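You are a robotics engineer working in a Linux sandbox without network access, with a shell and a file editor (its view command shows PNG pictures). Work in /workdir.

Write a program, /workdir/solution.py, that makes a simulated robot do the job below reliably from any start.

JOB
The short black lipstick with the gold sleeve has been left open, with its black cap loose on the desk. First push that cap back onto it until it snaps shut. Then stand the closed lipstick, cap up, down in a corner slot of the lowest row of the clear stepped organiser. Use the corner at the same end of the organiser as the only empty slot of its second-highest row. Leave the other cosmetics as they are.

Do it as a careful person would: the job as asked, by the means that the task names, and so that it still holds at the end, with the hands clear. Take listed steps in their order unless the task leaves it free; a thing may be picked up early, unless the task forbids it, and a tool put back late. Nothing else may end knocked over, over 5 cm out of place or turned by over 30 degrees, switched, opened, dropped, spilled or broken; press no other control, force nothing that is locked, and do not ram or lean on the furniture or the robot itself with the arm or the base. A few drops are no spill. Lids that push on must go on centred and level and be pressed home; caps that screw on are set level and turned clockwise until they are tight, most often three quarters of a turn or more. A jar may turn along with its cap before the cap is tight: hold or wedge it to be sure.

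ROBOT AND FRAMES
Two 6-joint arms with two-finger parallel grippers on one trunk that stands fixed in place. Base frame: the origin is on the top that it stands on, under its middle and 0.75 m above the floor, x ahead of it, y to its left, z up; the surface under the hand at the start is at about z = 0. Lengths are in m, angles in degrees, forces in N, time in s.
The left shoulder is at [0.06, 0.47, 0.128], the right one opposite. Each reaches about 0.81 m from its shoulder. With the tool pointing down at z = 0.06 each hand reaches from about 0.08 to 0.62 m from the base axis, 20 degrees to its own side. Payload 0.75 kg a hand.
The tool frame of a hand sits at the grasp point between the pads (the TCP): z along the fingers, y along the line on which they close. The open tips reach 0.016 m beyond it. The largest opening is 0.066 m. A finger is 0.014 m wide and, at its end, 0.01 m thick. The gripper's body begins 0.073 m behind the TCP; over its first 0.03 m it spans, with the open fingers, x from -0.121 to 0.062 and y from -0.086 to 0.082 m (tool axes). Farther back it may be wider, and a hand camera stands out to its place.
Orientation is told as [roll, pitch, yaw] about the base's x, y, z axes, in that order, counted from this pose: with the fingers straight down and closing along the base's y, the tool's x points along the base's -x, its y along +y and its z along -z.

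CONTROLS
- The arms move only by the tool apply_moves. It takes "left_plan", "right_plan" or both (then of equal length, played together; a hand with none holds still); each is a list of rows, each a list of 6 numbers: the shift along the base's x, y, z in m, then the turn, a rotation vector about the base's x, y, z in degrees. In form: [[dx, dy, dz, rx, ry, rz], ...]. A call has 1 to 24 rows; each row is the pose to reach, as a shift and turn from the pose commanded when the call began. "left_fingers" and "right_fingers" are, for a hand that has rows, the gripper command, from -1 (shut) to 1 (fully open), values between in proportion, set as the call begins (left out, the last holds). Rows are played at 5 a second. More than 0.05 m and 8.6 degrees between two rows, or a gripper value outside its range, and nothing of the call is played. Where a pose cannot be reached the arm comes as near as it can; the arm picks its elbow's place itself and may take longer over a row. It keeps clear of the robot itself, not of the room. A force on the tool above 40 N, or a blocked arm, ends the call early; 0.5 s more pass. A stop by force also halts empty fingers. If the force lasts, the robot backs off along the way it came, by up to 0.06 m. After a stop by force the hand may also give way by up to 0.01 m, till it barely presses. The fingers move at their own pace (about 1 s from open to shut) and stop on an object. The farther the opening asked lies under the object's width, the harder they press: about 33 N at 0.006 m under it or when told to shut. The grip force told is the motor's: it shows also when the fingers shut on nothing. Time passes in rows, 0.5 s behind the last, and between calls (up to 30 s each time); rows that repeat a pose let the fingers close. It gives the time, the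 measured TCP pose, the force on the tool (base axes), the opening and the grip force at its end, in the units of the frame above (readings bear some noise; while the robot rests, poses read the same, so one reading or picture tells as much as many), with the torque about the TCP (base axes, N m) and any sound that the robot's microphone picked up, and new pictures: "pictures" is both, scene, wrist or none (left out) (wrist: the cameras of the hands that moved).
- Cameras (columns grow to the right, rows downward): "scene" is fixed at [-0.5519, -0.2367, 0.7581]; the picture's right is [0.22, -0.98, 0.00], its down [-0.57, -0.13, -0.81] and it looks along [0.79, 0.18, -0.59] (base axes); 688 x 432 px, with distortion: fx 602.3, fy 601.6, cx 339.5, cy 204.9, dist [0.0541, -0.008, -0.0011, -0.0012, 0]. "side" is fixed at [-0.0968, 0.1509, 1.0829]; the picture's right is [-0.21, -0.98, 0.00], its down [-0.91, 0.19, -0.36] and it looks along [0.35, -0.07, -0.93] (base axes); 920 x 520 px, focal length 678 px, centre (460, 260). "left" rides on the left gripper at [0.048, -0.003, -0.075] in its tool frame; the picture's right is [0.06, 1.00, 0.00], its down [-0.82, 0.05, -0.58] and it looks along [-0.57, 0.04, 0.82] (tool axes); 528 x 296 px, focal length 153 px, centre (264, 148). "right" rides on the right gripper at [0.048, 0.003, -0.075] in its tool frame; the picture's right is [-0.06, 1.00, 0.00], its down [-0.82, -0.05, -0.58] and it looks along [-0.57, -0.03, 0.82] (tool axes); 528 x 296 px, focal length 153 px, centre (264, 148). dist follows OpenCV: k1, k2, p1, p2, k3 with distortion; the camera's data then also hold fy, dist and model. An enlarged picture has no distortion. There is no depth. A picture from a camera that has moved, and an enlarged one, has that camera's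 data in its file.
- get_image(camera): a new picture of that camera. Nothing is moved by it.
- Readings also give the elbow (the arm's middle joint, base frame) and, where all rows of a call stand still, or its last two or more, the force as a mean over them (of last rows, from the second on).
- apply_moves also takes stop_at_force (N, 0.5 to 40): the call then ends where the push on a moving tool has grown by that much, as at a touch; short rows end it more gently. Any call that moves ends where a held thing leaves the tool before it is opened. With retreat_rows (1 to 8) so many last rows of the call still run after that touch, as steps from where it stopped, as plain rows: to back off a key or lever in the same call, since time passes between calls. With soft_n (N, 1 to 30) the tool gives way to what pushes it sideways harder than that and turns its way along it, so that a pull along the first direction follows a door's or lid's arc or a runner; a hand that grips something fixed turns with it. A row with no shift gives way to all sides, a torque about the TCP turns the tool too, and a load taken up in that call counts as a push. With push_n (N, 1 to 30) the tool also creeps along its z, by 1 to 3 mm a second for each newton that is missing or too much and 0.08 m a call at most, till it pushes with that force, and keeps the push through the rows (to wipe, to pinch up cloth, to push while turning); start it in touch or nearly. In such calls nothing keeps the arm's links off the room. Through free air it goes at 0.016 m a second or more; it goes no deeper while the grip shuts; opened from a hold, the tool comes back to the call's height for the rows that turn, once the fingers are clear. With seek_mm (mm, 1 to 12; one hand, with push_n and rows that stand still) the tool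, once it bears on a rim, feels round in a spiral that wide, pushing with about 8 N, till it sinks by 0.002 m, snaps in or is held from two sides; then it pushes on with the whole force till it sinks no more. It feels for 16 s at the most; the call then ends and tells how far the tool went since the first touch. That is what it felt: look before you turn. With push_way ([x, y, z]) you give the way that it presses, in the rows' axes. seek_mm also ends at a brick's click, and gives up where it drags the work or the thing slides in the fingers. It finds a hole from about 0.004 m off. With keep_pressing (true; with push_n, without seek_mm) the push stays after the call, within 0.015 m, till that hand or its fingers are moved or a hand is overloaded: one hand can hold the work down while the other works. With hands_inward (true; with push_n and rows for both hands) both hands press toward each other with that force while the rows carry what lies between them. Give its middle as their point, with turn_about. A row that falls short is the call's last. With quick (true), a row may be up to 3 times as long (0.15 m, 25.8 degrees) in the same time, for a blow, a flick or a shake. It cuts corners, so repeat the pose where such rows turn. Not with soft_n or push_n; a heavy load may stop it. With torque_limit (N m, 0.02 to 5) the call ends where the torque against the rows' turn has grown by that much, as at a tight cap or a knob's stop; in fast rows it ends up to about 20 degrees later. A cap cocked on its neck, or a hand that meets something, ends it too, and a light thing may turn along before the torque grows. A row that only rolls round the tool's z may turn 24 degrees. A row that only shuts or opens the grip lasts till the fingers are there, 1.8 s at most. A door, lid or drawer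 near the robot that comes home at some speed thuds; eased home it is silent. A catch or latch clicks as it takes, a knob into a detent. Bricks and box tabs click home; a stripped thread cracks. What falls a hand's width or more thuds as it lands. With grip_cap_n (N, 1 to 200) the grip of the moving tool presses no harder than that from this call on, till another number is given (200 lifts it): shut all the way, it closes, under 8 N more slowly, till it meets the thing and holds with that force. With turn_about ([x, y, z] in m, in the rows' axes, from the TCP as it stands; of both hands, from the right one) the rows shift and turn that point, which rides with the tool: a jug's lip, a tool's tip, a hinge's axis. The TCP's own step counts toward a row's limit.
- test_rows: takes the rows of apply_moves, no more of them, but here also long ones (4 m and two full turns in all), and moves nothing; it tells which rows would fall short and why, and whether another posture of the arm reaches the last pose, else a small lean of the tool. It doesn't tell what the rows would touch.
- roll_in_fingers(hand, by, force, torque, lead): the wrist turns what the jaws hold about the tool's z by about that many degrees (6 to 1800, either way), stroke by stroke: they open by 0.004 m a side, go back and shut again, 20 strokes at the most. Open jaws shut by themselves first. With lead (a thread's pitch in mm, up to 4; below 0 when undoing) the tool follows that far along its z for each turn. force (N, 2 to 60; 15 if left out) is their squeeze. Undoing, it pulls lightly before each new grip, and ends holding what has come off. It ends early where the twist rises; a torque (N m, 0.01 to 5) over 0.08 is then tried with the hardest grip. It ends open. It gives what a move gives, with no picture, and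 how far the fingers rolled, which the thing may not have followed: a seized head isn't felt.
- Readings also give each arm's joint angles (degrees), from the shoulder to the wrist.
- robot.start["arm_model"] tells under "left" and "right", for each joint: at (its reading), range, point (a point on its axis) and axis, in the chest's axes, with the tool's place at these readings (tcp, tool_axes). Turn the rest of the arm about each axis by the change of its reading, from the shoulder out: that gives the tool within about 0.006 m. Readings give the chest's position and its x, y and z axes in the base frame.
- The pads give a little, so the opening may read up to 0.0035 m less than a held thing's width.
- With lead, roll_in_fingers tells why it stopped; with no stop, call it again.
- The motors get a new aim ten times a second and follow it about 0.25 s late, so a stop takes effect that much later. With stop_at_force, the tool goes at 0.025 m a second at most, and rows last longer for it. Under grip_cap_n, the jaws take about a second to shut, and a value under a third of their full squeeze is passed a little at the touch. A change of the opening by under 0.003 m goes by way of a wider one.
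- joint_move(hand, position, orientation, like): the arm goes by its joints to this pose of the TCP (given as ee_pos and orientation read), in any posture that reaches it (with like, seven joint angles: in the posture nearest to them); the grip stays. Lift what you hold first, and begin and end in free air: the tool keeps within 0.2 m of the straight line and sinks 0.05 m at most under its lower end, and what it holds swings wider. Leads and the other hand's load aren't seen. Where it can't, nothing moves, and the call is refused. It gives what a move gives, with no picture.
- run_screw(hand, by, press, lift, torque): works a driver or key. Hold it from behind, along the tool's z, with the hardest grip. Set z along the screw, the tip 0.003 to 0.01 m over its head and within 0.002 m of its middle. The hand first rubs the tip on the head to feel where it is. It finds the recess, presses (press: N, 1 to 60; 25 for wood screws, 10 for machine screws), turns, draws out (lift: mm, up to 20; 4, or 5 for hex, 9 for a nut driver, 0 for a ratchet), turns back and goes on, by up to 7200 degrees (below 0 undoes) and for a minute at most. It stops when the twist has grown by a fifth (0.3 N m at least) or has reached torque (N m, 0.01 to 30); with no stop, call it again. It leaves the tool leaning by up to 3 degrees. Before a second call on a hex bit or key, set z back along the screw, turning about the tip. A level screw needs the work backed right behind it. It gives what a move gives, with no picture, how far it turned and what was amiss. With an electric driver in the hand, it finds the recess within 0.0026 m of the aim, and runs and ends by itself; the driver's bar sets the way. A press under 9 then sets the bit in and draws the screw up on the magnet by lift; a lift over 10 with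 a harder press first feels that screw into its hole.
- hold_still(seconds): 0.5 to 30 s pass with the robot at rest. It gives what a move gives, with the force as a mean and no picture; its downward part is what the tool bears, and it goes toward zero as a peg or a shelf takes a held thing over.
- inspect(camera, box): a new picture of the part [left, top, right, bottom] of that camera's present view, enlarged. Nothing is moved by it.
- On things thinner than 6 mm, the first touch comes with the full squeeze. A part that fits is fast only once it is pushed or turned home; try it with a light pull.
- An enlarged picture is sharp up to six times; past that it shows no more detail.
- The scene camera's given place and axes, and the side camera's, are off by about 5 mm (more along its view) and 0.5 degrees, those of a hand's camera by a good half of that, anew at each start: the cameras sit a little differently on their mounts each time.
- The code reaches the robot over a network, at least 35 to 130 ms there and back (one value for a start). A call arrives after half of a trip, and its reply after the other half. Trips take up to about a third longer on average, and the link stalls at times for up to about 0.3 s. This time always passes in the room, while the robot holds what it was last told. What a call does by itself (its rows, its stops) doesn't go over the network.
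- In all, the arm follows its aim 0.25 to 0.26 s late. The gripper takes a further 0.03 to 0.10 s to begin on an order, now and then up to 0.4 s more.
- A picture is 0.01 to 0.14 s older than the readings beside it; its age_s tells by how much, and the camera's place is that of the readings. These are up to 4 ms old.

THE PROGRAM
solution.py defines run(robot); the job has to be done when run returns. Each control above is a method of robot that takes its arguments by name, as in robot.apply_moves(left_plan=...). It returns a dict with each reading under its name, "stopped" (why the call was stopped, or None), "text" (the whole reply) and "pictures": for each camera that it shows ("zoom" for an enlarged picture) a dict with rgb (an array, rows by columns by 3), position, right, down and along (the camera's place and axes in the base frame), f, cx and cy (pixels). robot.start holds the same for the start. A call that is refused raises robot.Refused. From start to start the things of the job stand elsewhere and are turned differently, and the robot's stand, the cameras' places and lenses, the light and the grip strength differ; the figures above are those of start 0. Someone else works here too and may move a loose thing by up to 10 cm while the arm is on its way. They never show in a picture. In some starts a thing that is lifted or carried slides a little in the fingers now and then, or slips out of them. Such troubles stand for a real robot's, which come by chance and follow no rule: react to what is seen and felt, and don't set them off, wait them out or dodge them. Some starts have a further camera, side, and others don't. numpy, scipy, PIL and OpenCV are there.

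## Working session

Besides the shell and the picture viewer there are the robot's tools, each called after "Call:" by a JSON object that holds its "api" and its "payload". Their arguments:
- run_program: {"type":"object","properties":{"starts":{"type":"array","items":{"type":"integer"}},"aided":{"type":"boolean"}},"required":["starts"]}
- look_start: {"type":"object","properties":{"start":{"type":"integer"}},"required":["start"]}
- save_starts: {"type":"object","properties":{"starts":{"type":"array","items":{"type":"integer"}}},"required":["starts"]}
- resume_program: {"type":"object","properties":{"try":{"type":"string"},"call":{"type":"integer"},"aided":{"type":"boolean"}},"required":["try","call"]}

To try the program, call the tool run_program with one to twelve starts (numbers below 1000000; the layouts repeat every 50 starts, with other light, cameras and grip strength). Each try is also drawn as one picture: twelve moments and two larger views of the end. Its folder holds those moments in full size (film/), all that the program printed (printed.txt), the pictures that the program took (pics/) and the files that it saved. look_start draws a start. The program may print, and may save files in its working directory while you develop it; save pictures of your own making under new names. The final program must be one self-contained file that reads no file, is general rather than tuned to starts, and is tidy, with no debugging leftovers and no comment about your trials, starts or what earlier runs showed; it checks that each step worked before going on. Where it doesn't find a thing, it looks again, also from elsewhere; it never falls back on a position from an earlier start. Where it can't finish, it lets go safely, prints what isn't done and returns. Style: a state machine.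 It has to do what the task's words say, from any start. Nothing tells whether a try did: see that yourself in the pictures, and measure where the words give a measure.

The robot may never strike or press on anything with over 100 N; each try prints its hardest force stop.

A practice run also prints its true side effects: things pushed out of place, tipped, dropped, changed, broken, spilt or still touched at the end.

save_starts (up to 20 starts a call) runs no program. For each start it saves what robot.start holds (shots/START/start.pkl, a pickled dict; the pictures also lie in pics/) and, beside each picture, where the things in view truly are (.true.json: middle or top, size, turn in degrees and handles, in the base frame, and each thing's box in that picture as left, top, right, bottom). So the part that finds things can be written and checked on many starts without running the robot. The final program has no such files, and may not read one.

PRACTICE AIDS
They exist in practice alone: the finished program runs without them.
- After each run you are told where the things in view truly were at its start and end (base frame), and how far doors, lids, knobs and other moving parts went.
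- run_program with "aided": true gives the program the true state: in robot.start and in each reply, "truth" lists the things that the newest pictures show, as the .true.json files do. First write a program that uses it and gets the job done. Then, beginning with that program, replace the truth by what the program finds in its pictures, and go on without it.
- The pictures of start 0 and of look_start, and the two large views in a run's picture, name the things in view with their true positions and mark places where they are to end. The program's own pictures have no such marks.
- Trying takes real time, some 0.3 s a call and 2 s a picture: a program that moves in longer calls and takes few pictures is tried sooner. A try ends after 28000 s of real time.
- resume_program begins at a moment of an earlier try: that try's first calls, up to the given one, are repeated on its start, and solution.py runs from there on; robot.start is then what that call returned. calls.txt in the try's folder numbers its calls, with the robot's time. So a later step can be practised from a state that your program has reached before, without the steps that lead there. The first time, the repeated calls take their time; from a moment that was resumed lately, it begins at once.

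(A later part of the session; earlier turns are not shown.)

Call:
{"api": "run_program", "payload": {"starts": [312,313,314,315,316,317,318,319,320,321,322,323], "aided": false}}

```text
start 312: the program ran to its end; ended at 125 s after 85 calls; force stops 0; side effects: none; picture: runs/042_start312/film.png
truly, at the start (base frame, m): black lipstick middle [0.161, -0.154, 0.014], turned -80.0 degrees; front row sixth slot top [0.35, -0.18, 0.003], turned -89.0 degrees; square dusty pink lip gloss wand middle [0.401, -0.051, 0.079], turned -90.0 degrees; beige square lip gloss wand middle [0.427, -0.05, 0.103], turned -90.0 degrees; square mauve-pink lip gloss wand middle [0.401, -0.076, 0.078], turned -90.0 degrees; plum lip gloss wand middle [0.427, -0.072, 0.103], turned -90.0 degrees; black-capped rosewood lip gloss wand middle [0.401, -0.105, 0.078], turned -90.0 degrees; dark teal lip gloss wand middle [0.427, -0.097, 0.103], turned -90.0 degrees; lilac lip gloss wand middle [0.268, -0.033, 0.009], turned -6.0 degrees; coral lip gloss wand middle [0.299, -0.044, 0.007], turned 4.0 degrees; square dusty pink lip gloss middle [0.401, -0.051, 0.054], turned -90.0 degrees; red and white lipstick middle [0.237, -0.031, 0.01], turned 174.0 degrees; lilac lip gloss middle [0.266, -0.055, 0.008], turned -6.0 degrees; black-capped terracotta lip gloss wand middle [0.402, -0.131, 0.078], turned -90.0 degrees; beige square lip gloss middle [0.427, -0.05, 0.074], turned -90.0 degrees; pink rosette lip gloss wand middle [0.427, -0.124, 0.102], turned -90.0 degrees
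truly, at the end (base frame, m): black lipstick middle [0.351, -0.18, 0.017], turned -85.0 degrees; front row sixth slot top [0.351, -0.18, 0.003], turned -89.0 degrees; cream jar lid middle [0.298, -0.573, 0.05], turned -115.0 degrees; purple exercise book middle [0.33, 0.442, 0.01], turned -85.0 degrees; plastic sticker wallet middle [0.353, 0.475, 0.014], turned -72.0 degrees; sweet tub lid middle [0.451, -0.58, 0.109], turned -128.0 degrees; colourful sticker magazine middle [0.351, 0.415, 0.006], turned -87.0 degrees; lower puzzle magazine middle [0.343, 0.419, 0.002], turned -87.0 degrees; powder compact catch middle [0.378, -0.496, 0.01], slid to -0.0 (shut 0.0, open 0.002); powder compact lid middle [0.4, -0.516, 0.025], turned to 0.1 degrees (shut 0.0, open 100.0); green mouse mat middle [0.412, -0.413, 0.001], turned -93.0 degrees; yellow lip gloss middle [0.328, -0.278, 0.011], turned -102.0 degrees; white cream jar middle [0.298, -0.573, 0.027], turned -115.0 degrees; yellow lip gloss wand middle [0.349, -0.282, 0.011], turned -102.0 degrees; pink piglet powder compact middle [0.4, -0.516, 0.008], turned -132.0 degrees; black sunglasses middle [0.548, -0.431, 0.094], turned -98.0 degrees
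truly, parts that move: powder compact catch slides from 0 (shut) to 2 (open) mm: -0 at the start, -0 to -0 on the way, -0 at the end; powder compact lid turns from 0 (shut) to 100 (open) degrees: 0.1 at the start, 0.1 to 0.1 on the way, 0.1 at the end; black lipstick sleeve turns from 0 (shut) to 300 (open) degrees: -0 at the start, -0 to 1.4 on the way, 1.3 at the end; black lipstick bullet slides from 0 (shut) to 14 (open) mm: -0 at the start, -0 to 0.1 on the way, 0.1 at the end
Done: the lipstick is capped and stands in the corner slot.

start 313: the program ran to its end; ended at 128 s after 88 calls; force stops 0; side effects: none; picture: runs/042_start313/film.png
truly, at the start (base frame, m): black lipstick middle [0.103, -0.161, 0.014], turned -177.0 degrees; front row sixth slot top [0.35, -0.18, 0.003], turned -89.0 degrees; square dusty pink lip gloss wand middle [0.401, -0.051, 0.079], turned -90.0 degrees; beige square lip gloss wand middle [0.427, -0.05, 0.103], turned -90.0 degrees; square mauve-pink lip gloss wand middle [0.401, -0.077, 0.078], turned -90.0 degrees; plum lip gloss wand middle [0.427, -0.072, 0.103], turned -90.0 degrees; black-capped rosewood lip gloss wand middle [0.401, -0.105, 0.078], turned -90.0 degrees; dark teal lip gloss wand middle [0.427, -0.097, 0.103], turned -90.0 degrees; lilac lip gloss wand middle [0.268, -0.033, 0.009], turned -6.0 degrees; coral lip gloss wand middle [0.299, -0.044, 0.007], turned 4.0 degrees; square dusty pink lip gloss middle [0.401, -0.051, 0.054], turned -90.0 degrees; beige square lip gloss middle [0.427, -0.05, 0.074], turned -90.0 degrees; red and white lipstick middle [0.237, -0.031, 0.01], turned 174.0 degrees; lilac lip gloss middle [0.266, -0.055, 0.008], turned -6.0 degrees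; black-capped terracotta lip gloss wand middle [0.402, -0.131, 0.078], turned -90.0 degrees; square mauve-pink lip gloss middle [0.401, -0.077, 0.054], turned -90.0 degrees
truly, at the end (base frame, m): black lipstick middle [0.35, -0.181, 0.017], turned 170.0 degrees; front row sixth slot top [0.35, -0.18, 0.003], turned -89.0 degrees; cream jar lid middle [0.298, -0.573, 0.05], turned -115.0 degrees; purple exercise book middle [0.33, 0.442, 0.01], turned -85.0 degrees; sweet tub lid middle [0.451, -0.58, 0.109], turned -128.0 degrees; plastic sticker wallet middle [0.353, 0.474, 0.014], turned -72.0 degrees; colourful sticker magazine middle [0.351, 0.415, 0.006], turned -87.0 degrees; powder compact catch middle [0.378, -0.497, 0.01], slid to -0.0 (shut 0.0, open 0.002); powder compact lid middle [0.4, -0.516, 0.025], turned to 0.1 degrees (shut 0.0, open 100.0); lower puzzle magazine middle [0.343, 0.419, 0.002], turned -87.0 degrees; green mouse mat middle [0.412, -0.414, 0.001], turned -93.0 degrees; white cream jar middle [0.298, -0.573, 0.027], turned -115.0 degrees; yellow lip gloss middle [0.328, -0.278, 0.011], turned -102.0 degrees; pink piglet powder compact middle [0.4, -0.516, 0.008], turned -132.0 degrees; yellow lip gloss wand middle [0.349, -0.282, 0.011], turned -102.0 degrees; black sunglasses middle [0.548, -0.431, 0.094], turned -98.0 degrees
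truly, parts that move: black lipstick sleeve turns from 0 (shut) to 300 (open) degrees: -0 at the start, -0 to 3.3 on the way, 3.2 at the end; black lipstick bullet slides from 0 (shut) to 14 (open) mm: -0 at the start, -0 to 0.1 on the way, 0.1 at the end; powder compact catch slides from 0 (shut) to 2 (open) mm: -0 at the start, -0 to -0 on the way, -0 at the end; powder compact lid turns from 0 (shut) to 100 (open) degrees: 0.1 at the start, 0.1 to 0.1 on the way, 0.1 at the end
Done: the lipstick is capped and stands in the corner slot.

start 314: the program ran to its end; ended at 120 s after 79 calls; force stops 0; side effects: none; picture: runs/042_start314/film.png
truly, at the start (base frame, m): black lipstick middle [0.085, -0.145, 0.014], turned -79.0 degrees; front row sixth slot top [0.35, -0.18, 0.003], turned -89.0 degrees; square dusty pink lip gloss wand middle [0.401, -0.051, 0.079], turned -90.0 degrees; beige square lip gloss wand middle [0.427, -0.05, 0.103], turned -90.0 degrees; square mauve-pink lip gloss wand middle [0.401, -0.076, 0.078], turned -90.0 degrees; plum lip gloss wand middle [0.427, -0.072, 0.103], turned -90.0 degrees; black-capped rosewood lip gloss wand middle [0.401, -0.105, 0.078], turned -90.0 degrees; dark teal lip gloss wand middle [0.427, -0.097, 0.103], turned -90.0 degrees; lilac lip gloss wand middle [0.268, -0.033, 0.009], turned -6.0 degrees; coral lip gloss wand middle [0.299, -0.044, 0.007], turned 4.0 degrees; square dusty pink lip gloss middle [0.401, -0.051, 0.054], turned -90.0 degrees; beige square lip gloss middle [0.427, -0.05, 0.074], turned -90.0 degrees; red and white lipstick middle [0.237, -0.031, 0.01], turned 174.0 degrees; lilac lip gloss middle [0.266, -0.055, 0.008], turned -6.0 degrees;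 black-capped terracotta lip gloss wand middle [0.402, -0.131, 0.078], turned -90.0 degrees; square mauve-pink lip gloss middle [0.401, -0.076, 0.054], turned -90.0 degrees
truly, at the end (base frame, m): black lipstick middle [0.351, -0.179, 0.017], turned -95.0 degrees; front row sixth slot top [0.351, -0.179, 0.003], turned -89.0 degrees; cream jar lid middle [0.298, -0.573, 0.05], turned -115.0 degrees; purple exercise book middle [0.33, 0.442, 0.01], turned -85.0 degrees; plastic sticker wallet middle [0.353, 0.475, 0.014], turned -72.0 degrees; colourful sticker magazine middle [0.351, 0.415, 0.006], turned -87.0 degrees; powder compact catch middle [0.378, -0.496, 0.01], slid to -0.0 (shut 0.0, open 0.002); powder compact lid middle [0.4, -0.516, 0.025], turned to 0.1 degrees (shut 0.0, open 100.0); lower puzzle magazine middle [0.343, 0.419, 0.002], turned -87.0 degrees; green mouse mat middle [0.412, -0.413, 0.001], turned -93.0 degrees; white cream jar middle [0.298, -0.573, 0.027], turned -115.0 degrees; pink piglet powder compact middle [0.4, -0.516, 0.008], turned -132.0 degrees; yellow lip gloss middle [0.328, -0.278, 0.011], turned -102.0 degrees; yellow lip gloss wand middle [0.349, -0.282, 0.011], turned -102.0 degrees; black sunglasses middle [0.548, -0.431, 0.094], turned -98.0 degrees; small wire sunglasses middle [0.528, -0.381, 0.065], turned -90.0 degrees
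truly, parts that move: powder compact lid turns from 0 (shut) to 100 (open) degrees: 0.1 at the start, 0.1 to 0.1 on the way, 0.1 at the end; powder compact catch slides from 0 (shut) to 2 (open) mm: -0 at the start, -0 to -0 on the way, -0 at the end; black lipstick sleeve turns from 0 (shut) to 300 (open) degrees: -0 at the start, -0 to 0.3 on the way, 0.3 at the end; black lipstick bullet slides from 0 (shut) to 14 (open) mm: -0 at the start, -0 to -0 on the way, 0 at the end
Done: the lipstick is capped and stands in the corner slot.

start 315: the program ran to its end; ended at 123 s after 95 calls; force stops 0; side effects: none; picture: runs/042_start315/film.png
truly, at the start (base frame, m): black lipstick middle [0.128, -0.318, 0.014], turned -77.0 degrees; front row sixth slot top [0.35, -0.23, 0.003], turned -89.0 degrees; canister lid middle [0.494, 0.568, 0.108], turned -30.0 degrees; lamp head middle [0.55, 0.57, 0.153], turned to -0.1 degrees (shut -15.0, open 50.0); white charger cord middle [0.498, 0.517, 0.039]; plastic sticker wallet middle [0.353, 0.425, 0.014], turned -72.0 degrees; red and white canister middle [0.494, 0.568, 0.056], turned -30.0 degrees; white charger plug middle [0.572, 0.444, 0.087], turned -131.0 degrees; cream jar lid middle [0.298, -0.623, 0.05], turned -115.0 degrees; purple exercise book middle [0.33, 0.392, 0.01], turned -85.0 degrees; sweet tub lid middle [0.451, -0.63, 0.109], turned -128.0 degrees; powder compact lid middle [0.4, -0.566, 0.025], turned to 0.1 degrees (shut 0.0, open 100.0); colourful sticker magazine middle [0.351, 0.365, 0.006], turned -87.0 degrees; lamp neck middle [0.575, 0.589, 0.101], turned to -0.0 degrees (shut -25.0, open 40.0); green mouse mat middle [0.412, -0.463, 0.001], turned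 -93.0 degrees; lower puzzle magazine middle [0.343, 0.369, 0.002], turned -87.0 degrees
truly, at the end (base frame, m): black lipstick middle [0.35, -0.229, 0.017], turned -41.0 degrees; front row sixth slot top [0.35, -0.23, 0.003], turned -89.0 degrees; canister lid middle [0.494, 0.568, 0.108], turned -30.0 degrees; lamp head middle [0.55, 0.57, 0.153], turned to -0.1 degrees (shut -15.0, open 50.0); white charger cord middle [0.498, 0.517, 0.039]; plastic sticker wallet middle [0.353, 0.425, 0.014], turned -72.0 degrees; red and white canister middle [0.494, 0.568, 0.056], turned -30.0 degrees; white charger plug middle [0.572, 0.444, 0.087], turned -131.0 degrees; purple exercise book middle [0.33, 0.392, 0.01], turned -85.0 degrees; colourful sticker magazine middle [0.351, 0.365, 0.006], turned -87.0 degrees; lamp neck middle [0.575, 0.589, 0.101], turned to -0.0 degrees (shut -25.0, open 40.0); lower puzzle magazine middle [0.343, 0.369, 0.002], turned -87.0 degrees; clear jar lid middle [0.584, 0.447, 0.055], turned -90.0 degrees; yellow lamb figure middle [0.526, 0.374, 0.026], turned -55.0 degrees; yellow lip gloss middle [0.328, -0.328, 0.011], turned -102.0 degrees; yellow lip gloss wand middle [0.349, -0.332, 0.011], turned -102.0 degrees
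truly, parts that move: lamp head turns from -15 (shut) to 50 (open) degrees: -0.1 at the start, -0.1 to -0.1 on the way, -0.1 at the end; powder compact lid turns from 0 (shut) to 100 (open) degrees: 0.1 at the start, 0.1 to 0.1 on the way, 0.1 at the end; lamp neck turns from -25 (shut) to 40 (open) degrees: -0 at the start, -0 to -0 on the way, -0 at the end; black lipstick sleeve turns from 0 (shut) to 300 (open) degrees: -0 at the start, -0 to -0 on the way, -0 at the end; black lipstick bullet slides from 0 (shut) to 14 (open) mm: -0 at the start, -0 to -0 on the way, -0 at the end
Done: the lipstick is capped and stands in the corner slot.

start 316: the program ran to its end; ended at 112 s after 79 calls; force stops 0; side effects: none; picture: runs/042_start316/film.png
truly, at the start (base frame, m): black lipstick middle [0.12, -0.088, 0.014], turned 71.0 degrees; front row sixth slot top [0.35, -0.18, 0.003], turned -89.0 degrees; plastic sticker wallet middle [0.353, 0.474, 0.014], turned -72.0 degrees; canister lid middle [0.494, 0.618, 0.108], turned -30.0 degrees; purple exercise book middle [0.33, 0.442, 0.01], turned -85.0 degrees; colourful sticker magazine middle [0.351, 0.415, 0.006], turned -87.0 degrees; lower puzzle magazine middle [0.343, 0.419, 0.002], turned -87.0 degrees; white charger cord middle [0.498, 0.566, 0.039]; white charger plug middle [0.573, 0.494, 0.087], turned -131.0 degrees; lamp head middle [0.55, 0.62, 0.153], turned to -0.1 degrees (shut -15.0, open 50.0); yellow lamb figure middle [0.526, 0.424, 0.026], turned -55.0 degrees; red and white canister middle [0.494, 0.618, 0.056], turned -30.0 degrees; mint pen cap middle [0.566, 0.321, 0.13], turned -59.0 degrees; clear green box lid middle [0.592, 0.434, 0.073], turned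 to -0.0 degrees (shut 0.0, open 115.0); clear jar lid middle [0.584, 0.497, 0.055], turned -90.0 degrees; round hamster figure middle [0.546, 0.354, 0.048], turned -62.0 degrees
truly, at the end (base frame, m): black lipstick middle [0.351, -0.178, 0.017], turned 20.0 degrees; front row sixth slot top [0.351, -0.18, 0.003], turned -89.0 degrees; plastic sticker wallet middle [0.353, 0.474, 0.014], turned -72.0 degrees; canister lid middle [0.494, 0.618, 0.108], turned -30.0 degrees; purple exercise book middle [0.33, 0.442, 0.01], turned -85.0 degrees; colourful sticker magazine middle [0.351, 0.415, 0.006], turned -87.0 degrees; lower puzzle magazine middle [0.343, 0.419, 0.002], turned -87.0 degrees; white charger cord middle [0.498, 0.566, 0.039]; lamp head middle [0.55, 0.62, 0.153], turned to -0.1 degrees (shut -15.0, open 50.0); white charger plug middle [0.573, 0.494, 0.087], turned -131.0 degrees; yellow lamb figure middle [0.526, 0.424, 0.026], turned -55.0 degrees; red and white canister middle [0.494, 0.618, 0.056], turned -30.0 degrees; mint pen cap middle [0.566, 0.321, 0.13], turned -59.0 degrees; clear green box lid middle [0.592, 0.434, 0.073], turned to -0.0 degrees (shut 0.0, open 115.0); clear jar lid middle [0.584, 0.497, 0.055], turned -90.0 degrees; round hamster figure middle [0.546, 0.354, 0.048], turned -62.0 degrees
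truly, parts that move: lamp head turns from -15 (shut) to 50 (open) degrees: -0.1 at the start, -0.1 to -0.1 on the way, -0.1 at the end; clear green box lid turns from 0 (shut) to 115 (open) degrees: -0 at the start, -0 to -0 on the way, -0 at the end; black lipstick sleeve turns from 0 (shut) to 300 (open) degrees: -0 at the start, -0 to 0.4 on the way, -0 at the end; black lipstick bullet slides from 0 (shut) to 14 (open) mm: -0 at the start, -0 to -0 on the way, -0 at the end
Done: the lipstick is capped and stands in the corner slot.

start 317: the program ran to its end; ended at 126 s after 84 calls; force stops 0; side effects: none; picture: runs/042_start317/film.png
truly, at the start (base frame, m): black lipstick middle [0.084, -0.104, 0.014], turned 103.0 degrees; front row sixth slot top [0.35, -0.18, 0.003], turned -89.0 degrees; plastic sticker wallet middle [0.353, 0.474, 0.014], turned -72.0 degrees; canister lid middle [0.494, 0.618, 0.108], turned -30.0 degrees; purple exercise book middle [0.33, 0.442, 0.01], turned -85.0 degrees; colourful sticker magazine middle [0.351, 0.415, 0.006], turned -87.0 degrees; lower puzzle magazine middle [0.343, 0.419, 0.002], turned -87.0 degrees; white charger cord middle [0.498, 0.566, 0.039]; white charger plug middle [0.573, 0.494, 0.087], turned -131.0 degrees; lamp head middle [0.55, 0.62, 0.153], turned to -0.1 degrees (shut -15.0, open 50.0); yellow lamb figure middle [0.526, 0.424, 0.026], turned -55.0 degrees; red and white canister middle [0.494, 0.618, 0.056], turned -30.0 degrees; mint pen cap middle [0.566, 0.321, 0.13], turned -59.0 degrees; clear green box lid middle [0.592, 0.434, 0.073], turned to -0.0 degrees (shut 0.0, open 115.0); clear jar lid middle [0.584, 0.497, 0.055], turned -90.0 degrees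; round hamster figure middle [0.546, 0.354, 0.048], turned -62.0 degrees
truly, at the end (base frame, m): black lipstick middle [0.352, -0.18, 0.017], turned 66.0 degrees; front row sixth slot top [0.35, -0.18, 0.003], turned -89.0 degrees; plastic sticker wallet middle [0.353, 0.474, 0.014], turned -72.0 degrees; canister lid middle [0.494, 0.618, 0.108], turned -30.0 degrees; purple exercise book middle [0.33, 0.442, 0.01], turned -85.0 degrees; colourful sticker magazine middle [0.351, 0.415, 0.006], turned -87.0 degrees; lower puzzle magazine middle [0.343, 0.419, 0.002], turned -87.0 degrees; white charger cord middle [0.498, 0.566, 0.039]; white charger plug middle [0.573, 0.494, 0.087], turned -131.0 degrees; lamp head middle [0.55, 0.62, 0.153], turned to -0.1 degrees (shut -15.0, open 50.0); yellow lamb figure middle [0.526, 0.424, 0.026], turned -55.0 degrees; red and white canister middle [0.494, 0.618, 0.056], turned -30.0 degrees; mint pen cap middle [0.566, 0.321, 0.13], turned -59.0 degrees; clear green box lid middle [0.592, 0.434, 0.073], turned to -0.0 degrees (shut 0.0, open 115.0); clear jar lid middle [0.584, 0.497, 0.055], turned -90.0 degrees; round hamster figure middle [0.546, 0.354, 0.048], turned -62.0 degrees
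truly, parts that move: lamp head turns from -15 (shut) to 50 (open) degrees: -0.1 at the start, -0.1 to -0.1 on the way, -0.1 at the end; clear green box lid turns from 0 (shut) to 115 (open) degrees: -0 at the start, -0 to -0 on the way, -0 at the end; black lipstick sleeve turns from 0 (shut) to 300 (open) degrees: -0 at the start, -0 to 0.3 on the way, 0 at the end; black lipstick bullet slides from 0 (shut) to 14 (open) mm: -0 at the start, -0 to -0 on the way, 0 at the end
Done: the lipstick is capped and stands in the corner slot.

start 318: the program ran to its end; ended at 126 s after 87 calls; force stops 0; side effects: none; picture: runs/042_start318/film.png
truly, at the start (base frame, m): black lipstick middle [0.167, -0.187, 0.014], turned -2.0 degrees; front row sixth slot top [0.35, -0.18, 0.003], turned -89.0 degrees; square dusty pink lip gloss wand middle [0.401, -0.051, 0.079], turned -90.0 degrees; beige square lip gloss wand middle [0.427, -0.05, 0.103], turned -90.0 degrees; square mauve-pink lip gloss wand middle [0.401, -0.077, 0.078], turned -90.0 degrees; plum lip gloss wand middle [0.427, -0.072, 0.103], turned -90.0 degrees; black-capped rosewood lip gloss wand middle [0.401, -0.105, 0.078], turned -90.0 degrees; dark teal lip gloss wand middle [0.427, -0.097, 0.103], turned -90.0 degrees; square dusty pink lip gloss middle [0.401, -0.051, 0.054], turned -90.0 degrees; black-capped terracotta lip gloss wand middle [0.402, -0.131, 0.078], turned -90.0 degrees; lilac lip gloss wand middle [0.268, -0.033, 0.009], turned -6.0 degrees; pink rosette lip gloss wand middle [0.427, -0.124, 0.102], turned -90.0 degrees; coral lip gloss wand middle [0.299, -0.044, 0.007], turned 4.0 degrees; beige square lip gloss middle [0.427, -0.05, 0.074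], turned -90.0 degrees; square mauve-pink lip gloss middle [0.401, -0.077, 0.054], turned -90.0 degrees; lilac lip gloss middle [0.266, -0.055, 0.008], turned -6.0 degrees
truly, at the end (base frame, m): black lipstick middle [0.35, -0.179, 0.017], turned 3.0 degrees; front row sixth slot top [0.35, -0.18, 0.003], turned -89.0 degrees; cream jar lid middle [0.298, -0.573, 0.05], turned -115.0 degrees; purple exercise book middle [0.33, 0.442, 0.01], turned -85.0 degrees; sweet tub lid middle [0.451, -0.58, 0.109], turned -128.0 degrees; plastic sticker wallet middle [0.353, 0.474, 0.014], turned -72.0 degrees; colourful sticker magazine middle [0.351, 0.415, 0.006], turned -87.0 degrees; powder compact catch middle [0.378, -0.497, 0.01], slid to -0.0 (shut 0.0, open 0.002); powder compact lid middle [0.4, -0.516, 0.025], turned to 0.1 degrees (shut 0.0, open 100.0); lower puzzle magazine middle [0.343, 0.419, 0.002], turned -87.0 degrees; green mouse mat middle [0.412, -0.414, 0.001], turned -93.0 degrees; white cream jar middle [0.298, -0.573, 0.027], turned -115.0 degrees; yellow lip gloss middle [0.328, -0.278, 0.011], turned -102.0 degrees; pink piglet powder compact middle [0.4, -0.516, 0.008], turned -132.0 degrees; yellow lip gloss wand middle [0.349, -0.282, 0.011], turned -102.0 degrees; black sunglasses middle [0.548, -0.431, 0.094], turned -98.0 degrees
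truly, parts that move: powder compact lid turns from 0 (shut) to 100 (open) degrees: 0.1 at the start, 0.1 to 0.1 on the way, 0.1 at the end; powder compact catch slides from 0 (shut) to 2 (open) mm: -0 at the start, -0 to -0 on the way, -0 at the end; black lipstick sleeve turns from 0 (shut) to 300 (open) degrees: -0 at the start, -0 to 2 on the way, 2 at the end; black lipstick bullet slides from 0 (shut) to 14 (open) mm: -0 at the start, -0 to 0.1 on the way, 0.1 at the end
Done: the lipstick is capped and stands in the corner slot.

start 319: the program ran to its end; ended at 119 s after 84 calls; force stops 0; side effects: none; picture: runs/042_start319/film.png
truly, at the start (base frame, m): black lipstick middle [0.162, -0.093, 0.014], turned 37.0 degrees; front row sixth slot top [0.35, -0.18, 0.003], turned -89.0 degrees; plastic sticker wallet middle [0.353, 0.474, 0.014], turned -72.0 degrees; canister lid middle [0.494, 0.618, 0.108], turned -30.0 degrees; purple exercise book middle [0.33, 0.442, 0.01], turned -85.0 degrees; colourful sticker magazine middle [0.351, 0.415, 0.006], turned -87.0 degrees; lower puzzle magazine middle [0.343, 0.419, 0.002], turned -87.0 degrees; white charger cord middle [0.498, 0.566, 0.039]; white charger plug middle [0.573, 0.494, 0.087], turned -131.0 degrees; lamp head middle [0.55, 0.62, 0.153], turned to -0.1 degrees (shut -15.0, open 50.0); yellow lamb figure middle [0.526, 0.424, 0.026], turned -55.0 degrees; mint pen cap middle [0.566, 0.321, 0.13], turned -59.0 degrees; red and white canister middle [0.494, 0.618, 0.056], turned -30.0 degrees; clear green box lid middle [0.592, 0.434, 0.073], turned to -0.0 degrees (shut 0.0, open 115.0); clear jar lid middle [0.584, 0.497, 0.055], turned -90.0 degrees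; round hamster figure middle [0.546, 0.354, 0.048], turned -62.0 degrees
truly, at the end (base frame, m): black lipstick middle [0.35, -0.179, 0.017], turned 32.0 degrees; front row sixth slot top [0.35, -0.18, 0.003], turned -89.0 degrees; plastic sticker wallet middle [0.353, 0.474, 0.014], turned -72.0 degrees; canister lid middle [0.494, 0.618, 0.108], turned -30.0 degrees; purple exercise book middle [0.33, 0.442, 0.01], turned -85.0 degrees; colourful sticker magazine middle [0.351, 0.415, 0.006], turned -87.0 degrees; lower puzzle magazine middle [0.343, 0.419, 0.002], turned -87.0 degrees; white charger cord middle [0.498, 0.566, 0.039]; white charger plug middle [0.573, 0.494, 0.087], turned -131.0 degrees; lamp head middle [0.55, 0.62, 0.153], turned to -0.1 degrees (shut -15.0, open 50.0); yellow lamb figure middle [0.526, 0.424, 0.026], turned -55.0 degrees; mint pen cap middle [0.566, 0.321, 0.13], turned -59.0 degrees; red and white canister middle [0.494, 0.618, 0.056], turned -30.0 degrees; clear green box lid middle [0.592, 0.434, 0.073], turned to -0.0 degrees (shut 0.0, open 115.0); clear jar lid middle [0.584, 0.497, 0.055], turned -90.0 degrees; round hamster figure middle [0.546, 0.354, 0.048], turned -62.0 degrees
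truly, parts that move: lamp head turns from -15 (shut) to 50 (open) degrees: -0.1 at the start, -0.1 to -0.1 on the way, -0.1 at the end; clear green box lid turns from 0 (shut) to 115 (open) degrees: -0 at the start, -0 to -0 on the way, -0 at the end; black lipstick sleeve turns from 0 (shut) to 300 (open) degrees: -0 at the start, -0 to 1.2 on the way, 1.2 at the end; black lipstick bullet slides from 0 (shut) to 14 (open) mm: -0 at the start, -0 to 0.1 on the way, 0.1 at the end
Done: the lipstick is capped and stands in the corner slot.

start 320: the program ran to its end; ended at 126 s after 93 calls; force stops 0; side effects: none; picture: runs/042_start320/film.png
truly, at the start (base frame, m): black lipstick middle [0.179, -0.268, 0.014], turned 6.0 degrees; front row sixth slot top [0.35, -0.18, 0.003], turned -89.0 degrees; square dusty pink lip gloss wand middle [0.401, -0.051, 0.079], turned -90.0 degrees; beige square lip gloss wand middle [0.427, -0.05, 0.103], turned -90.0 degrees; square mauve-pink lip gloss wand middle [0.401, -0.076, 0.078], turned -90.0 degrees; plum lip gloss wand middle [0.427, -0.072, 0.103], turned -90.0 degrees; black-capped rosewood lip gloss wand middle [0.401, -0.105, 0.078], turned -90.0 degrees; dark teal lip gloss wand middle [0.427, -0.097, 0.103], turned -90.0 degrees; lilac lip gloss wand middle [0.268, -0.033, 0.009], turned -6.0 degrees; coral lip gloss wand middle [0.299, -0.044, 0.007], turned 4.0 degrees; square dusty pink lip gloss middle [0.401, -0.051, 0.054], turned -90.0 degrees; red and white lipstick middle [0.237, -0.031, 0.01], turned 174.0 degrees; beige square lip gloss middle [0.427, -0.05, 0.074], turned -90.0 degrees; lilac lip gloss middle [0.266, -0.055, 0.008], turned -6.0 degrees; black-capped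 terracotta lip gloss wand middle [0.402, -0.131, 0.078], turned -90.0 degrees; square mauve-pink lip gloss middle [0.401, -0.076, 0.054], turned -90.0 degrees
truly, at the end (base frame, m): black lipstick middle [0.35, -0.179, 0.017], turned 21.0 degrees; front row sixth slot top [0.35, -0.18, 0.003], turned -89.0 degrees; cream jar lid middle [0.298, -0.573, 0.05], turned -115.0 degrees; purple exercise book middle [0.33, 0.442, 0.01], turned -85.0 degrees; sweet tub lid middle [0.451, -0.58, 0.109], turned -128.0 degrees; powder compact catch middle [0.378, -0.496, 0.01], slid to -0.0 (shut 0.0, open 0.002); plastic sticker wallet middle [0.353, 0.475, 0.014], turned -72.0 degrees; powder compact lid middle [0.4, -0.516, 0.025], turned to 0.1 degrees (shut 0.0, open 100.0); colourful sticker magazine middle [0.351, 0.415, 0.006], turned -87.0 degrees; lower puzzle magazine middle [0.343, 0.419, 0.002], turned -87.0 degrees; green mouse mat middle [0.412, -0.413, 0.001], turned -93.0 degrees; white cream jar middle [0.298, -0.573, 0.027], turned -115.0 degrees; pink piglet powder compact middle [0.4, -0.516, 0.008], turned -132.0 degrees; yellow lip gloss middle [0.328, -0.278, 0.011], turned -102.0 degrees; yellow lip gloss wand middle [0.349, -0.282, 0.011], turned -102.0 degrees; black sunglasses middle [0.548, -0.431, 0.094], turned -98.0 degrees
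truly, parts that move: powder compact lid turns from 0 (shut) to 100 (open) degrees: 0.1 at the start, 0.1 to 0.1 on the way, 0.1 at the end; powder compact catch slides from 0 (shut) to 2 (open) mm: -0 at the start, -0 to -0 on the way, -0 at the end; black lipstick sleeve turns from 0 (shut) to 300 (open) degrees: -0 at the start, -0 to 1.7 on the way, 1.6 at the end; black lipstick bullet slides from 0 (shut) to 14 (open) mm: -0 at the start, -0 to 0.1 on the way, 0.1 at the end
Done: the lipstick is capped and stands in the corner slot.

start 321: the program ran to its end; ended at 120 s after 89 calls; force stops 0; side effects: none; picture: runs/042_start321/film.png
truly, at the start (base frame, m): black lipstick middle [0.076, -0.174, 0.014], turned -109.0 degrees; front row sixth slot top [0.35, -0.18, 0.003], turned -89.0 degrees; plastic sticker wallet middle [0.353, 0.474, 0.014], turned -72.0 degrees; canister lid middle [0.494, 0.618, 0.108], turned -30.0 degrees; purple exercise book middle [0.33, 0.442, 0.01], turned -85.0 degrees; colourful sticker magazine middle [0.351, 0.415, 0.006], turned -87.0 degrees; lower puzzle magazine middle [0.343, 0.419, 0.002], turned -87.0 degrees; white charger cord middle [0.498, 0.566, 0.039]; lamp head middle [0.55, 0.62, 0.153], turned to -0.1 degrees (shut -15.0, open 50.0); white charger plug middle [0.573, 0.494, 0.087], turned -131.0 degrees; yellow lamb figure middle [0.526, 0.424, 0.026], turned -55.0 degrees; red and white canister middle [0.494, 0.618, 0.056], turned -30.0 degrees; mint pen cap middle [0.566, 0.321, 0.13], turned -59.0 degrees; clear green box lid middle [0.592, 0.434, 0.073], turned to -0.0 degrees (shut 0.0, open 115.0); clear jar lid middle [0.584, 0.497, 0.055], turned -90.0 degrees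; round hamster figure middle [0.546, 0.354, 0.048], turned -62.0 degrees
truly, at the end (base frame, m): black lipstick middle [0.35, -0.179, 0.017], turned -124.0 degrees; front row sixth slot top [0.35, -0.18, 0.003], turned -89.0 degrees; plastic sticker wallet middle [0.353, 0.474, 0.014], turned -72.0 degrees; canister lid middle [0.494, 0.618, 0.108], turned -30.0 degrees; purple exercise book middle [0.33, 0.442, 0.01], turned -85.0 degrees; colourful sticker magazine middle [0.351, 0.415, 0.006], turned -87.0 degrees; lower puzzle magazine middle [0.343, 0.419, 0.002], turned -87.0 degrees; white charger cord middle [0.498, 0.566, 0.039]; white charger plug middle [0.573, 0.494, 0.087], turned -131.0 degrees; lamp head middle [0.55, 0.62, 0.153], turned to -0.1 degrees (shut -15.0, open 50.0); yellow lamb figure middle [0.526, 0.424, 0.026], turned -55.0 degrees; red and white canister middle [0.494, 0.618, 0.056], turned -30.0 degrees; mint pen cap middle [0.566, 0.321, 0.13], turned -59.0 degrees; clear green box lid middle [0.592, 0.434, 0.073], turned to -0.0 degrees (shut 0.0, open 115.0); clear jar lid middle [0.584, 0.497, 0.055], turned -90.0 degrees; round hamster figure middle [0.546, 0.354, 0.048], turned -62.0 degrees
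truly, parts that move: lamp head turns from -15 (shut) to 50 (open) degrees: -0.1 at the start, -0.1 to -0.1 on the way, -0.1 at the end; clear green box lid turns from 0 (shut) to 115 (open) degrees: -0 at the start, -0 to -0 on the way, -0 at the end; black lipstick sleeve turns from 0 (shut) to 300 (open) degrees: -0 at the start, -0 to 4 on the way, 3.9 at the end; black lipstick bullet slides from 0 (shut) to 14 (open) mm: -0 at the start, -0 to 0.2 on the way, 0.2 at the end
Done: the lipstick is capped and stands in the corner slot.

start 322: the program ran to its end; ended at 119 s after 93 calls; force stops 0; side effects: none; picture: runs/042_start322/film.png
truly, at the start (base frame, m): black lipstick middle [0.161, -0.33, 0.014], turned -130.0 degrees; front row sixth slot top [0.35, -0.23, 0.003], turned -89.0 degrees; canister lid middle [0.494, 0.568, 0.108], turned -30.0 degrees; lamp head middle [0.55, 0.57, 0.153], turned to -0.1 degrees (shut -15.0, open 50.0); brick-red lip gloss wand middle [0.428, -0.23, 0.095], turned -90.0 degrees; white charger cord middle [0.498, 0.516, 0.039]; pink pearl lip gloss wand middle [0.402, -0.205, 0.077], turned -90.0 degrees; dove-topped lip gloss wand middle [0.428, -0.204, 0.093], turned -90.0 degrees; red and white canister middle [0.494, 0.568, 0.056], turned -30.0 degrees; plastic sticker wallet middle [0.353, 0.424, 0.014], turned -72.0 degrees; white charger plug middle [0.573, 0.444, 0.087], turned -131.0 degrees; yellow lip gloss wand middle [0.349, -0.332, 0.011], turned -102.0 degrees; brick-red lip gloss middle [0.428, -0.23, 0.071], turned -90.0 degrees; pink rosette lip gloss wand middle [0.427, -0.174, 0.102], turned -90.0 degrees; small wire sunglasses middle [0.528, -0.431, 0.065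], turned -90.0 degrees; yellow lip gloss middle [0.328, -0.328, 0.011], turned -102.0 degrees
truly, at the end (base frame, m): black lipstick middle [0.35, -0.229, 0.017], turned -109.0 degrees; front row sixth slot top [0.351, -0.23, 0.003], turned -89.0 degrees; canister lid middle [0.494, 0.568, 0.108], turned -30.0 degrees; lamp head middle [0.55, 0.57, 0.153], turned to -0.1 degrees (shut -15.0, open 50.0); white charger cord middle [0.498, 0.516, 0.039]; red and white canister middle [0.494, 0.568, 0.056], turned -30.0 degrees; plastic sticker wallet middle [0.353, 0.424, 0.014], turned -72.0 degrees; white charger plug middle [0.573, 0.444, 0.087], turned -131.0 degrees; yellow lip gloss middle [0.328, -0.328, 0.011], turned -102.0 degrees; yellow lip gloss wand middle [0.349, -0.332, 0.011], turned -102.0 degrees; brick-red lip gloss wand middle [0.428, -0.23, 0.095], turned -90.0 degrees; lamp neck middle [0.575, 0.589, 0.101], turned to -0.0 degrees (shut -25.0, open 40.0); pale pink flowered lip gloss middle [0.335, -0.306, 0.009], turned -101.0 degrees; purple exercise book middle [0.33, 0.392, 0.01], turned -85.0 degrees; pale pink flowered lip gloss wand middle [0.354, -0.31, 0.009], turned -101.0 degrees; lamp button middle [0.549, 0.528, 0.041], slid to -0.0 (shut 0.0, open 0.002)
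truly, parts that move: lamp head turns from -15 (shut) to 50 (open) degrees: -0.1 at the start, -0.1 to -0.1 on the way, -0.1 at the end; black lipstick sleeve turns from 0 (shut) to 300 (open) degrees: -0 at the start, -0 to 0.6 on the way, 0.5 at the end; black lipstick bullet slides from 0 (shut) to 14 (open) mm: -0 at the start, -0 to -0 on the way, 0 at the end; lamp neck turns from -25 (shut) to 40 (open) degrees: -0 at the start, -0 to -0 on the way, -0 at the end; lamp button slides from 0 (shut) to 2 (open) mm: -0 at the start, -0 to -0 on the way, -0 at the end
Done: the lipstick is capped and stands in the corner slot.

start 323: the program ran to its end; ended at 229 s after 260 calls; force stops 0; side effects: none; picture: runs/042_start323/film.png
truly, at the start (base frame, m): black lipstick middle [0.062, -0.328, 0.014], turned -97.0 degrees; front row sixth slot top [0.3, -0.23, 0.003], turned -89.0 degrees; beige square lip gloss wand middle [0.377, -0.1, 0.103], turned -90.0 degrees; square dusty pink lip gloss wand middle [0.351, -0.101, 0.079], turned -90.0 degrees; plum lip gloss wand middle [0.377, -0.122, 0.103], turned -90.0 degrees; square mauve-pink lip gloss wand middle [0.351, -0.126, 0.078], turned -90.0 degrees; dark teal lip gloss wand middle [0.377, -0.147, 0.103], turned -90.0 degrees; beige square lip gloss middle [0.377, -0.1, 0.074], turned -90.0 degrees; square dusty pink lip gloss middle [0.351, -0.101, 0.054], turned -90.0 degrees; black-capped rosewood lip gloss wand middle [0.351, -0.155, 0.078], turned -90.0 degrees; blush pink lip gloss middle [0.313, 0.0, 0.009], turned -86.0 degrees; plum lip gloss middle [0.377, -0.122, 0.075], turned -90.0 degrees; black sunglasses middle [0.498, -0.481, 0.094], turned -98.0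 degrees; square mauve-pink lip gloss middle [0.351, -0.126, 0.054], turned -90.0 degrees; small wire sunglasses middle [0.478, -0.431, 0.065], turned -90.0 degrees; blush pink lip gloss wand middle [0.332, 0.002, 0.009], turned -86.0 degrees
truly, at the end (base frame, m): black lipstick middle [0.299, -0.231, 0.017], turned -25.0 degrees; front row sixth slot top [0.3, -0.23, 0.003], turned -89.0 degrees; brick-red lip gloss wand middle [0.378, -0.23, 0.095], turned -90.0 degrees; plastic sticker wallet middle [0.303, 0.425, 0.014], turned -72.0 degrees; small wire sunglasses middle [0.478, -0.431, 0.065], turned -90.0 degrees; yellow lip gloss wand middle [0.299, -0.332, 0.011], turned -102.0 degrees; purple exercise book middle [0.28, 0.392, 0.01], turned -85.0 degrees; black sunglasses middle [0.498, -0.481, 0.094], turned -98.0 degrees; canister lid middle [0.444, 0.568, 0.108], turned -30.0 degrees; yellow lip gloss middle [0.278, -0.328, 0.011], turned -102.0 degrees; green mouse mat middle [0.362, -0.463, 0.001], turned -93.0 degrees; colourful sticker magazine middle [0.301, 0.365, 0.006], turned -87.0 degrees; pale pink flowered lip gloss wand middle [0.304, -0.31, 0.009], turned -101.0 degrees; lower puzzle magazine middle [0.293, 0.369, 0.002], turned -87.0 degrees; pale pink flowered lip gloss middle [0.285, -0.306, 0.009], turned -101.0 degrees; pink pearl lip gloss wand middle [0.352, -0.205, 0.077], turned -90.0 degrees
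truly, parts that move: pale pink basket left handle turns from 0 (shut) to 104 (open) degrees: -0 at the start, -0 to -0 on the way, -0 at the end; pale pink basket right handle turns from 0 (shut) to 104 (open) degrees: -0 at the start, -0 to -0 on the way, -0 at the end; powder compact lid turns from 0 (shut) to 100 (open) degrees: 0.1 at the start, 0.1 to 0.1 on the way, 0.1 at the end; grey-blue basket left handle turns from 0 (shut) to 104 (open) degrees: -0 at the start, -0 to -0 on the way, -0 at the end; black lipstick sleeve turns from 0 (shut) to 300 (open) degrees: -0 at the start, -0 to 0.3 on the way, 0.3 at the end; black lipstick bullet slides from 0 (shut) to 14 (open) mm: -0 at the start, -0 to -0 on the way, 0 at the end
Done: the lipstick is capped and stands in the corner slot.
```

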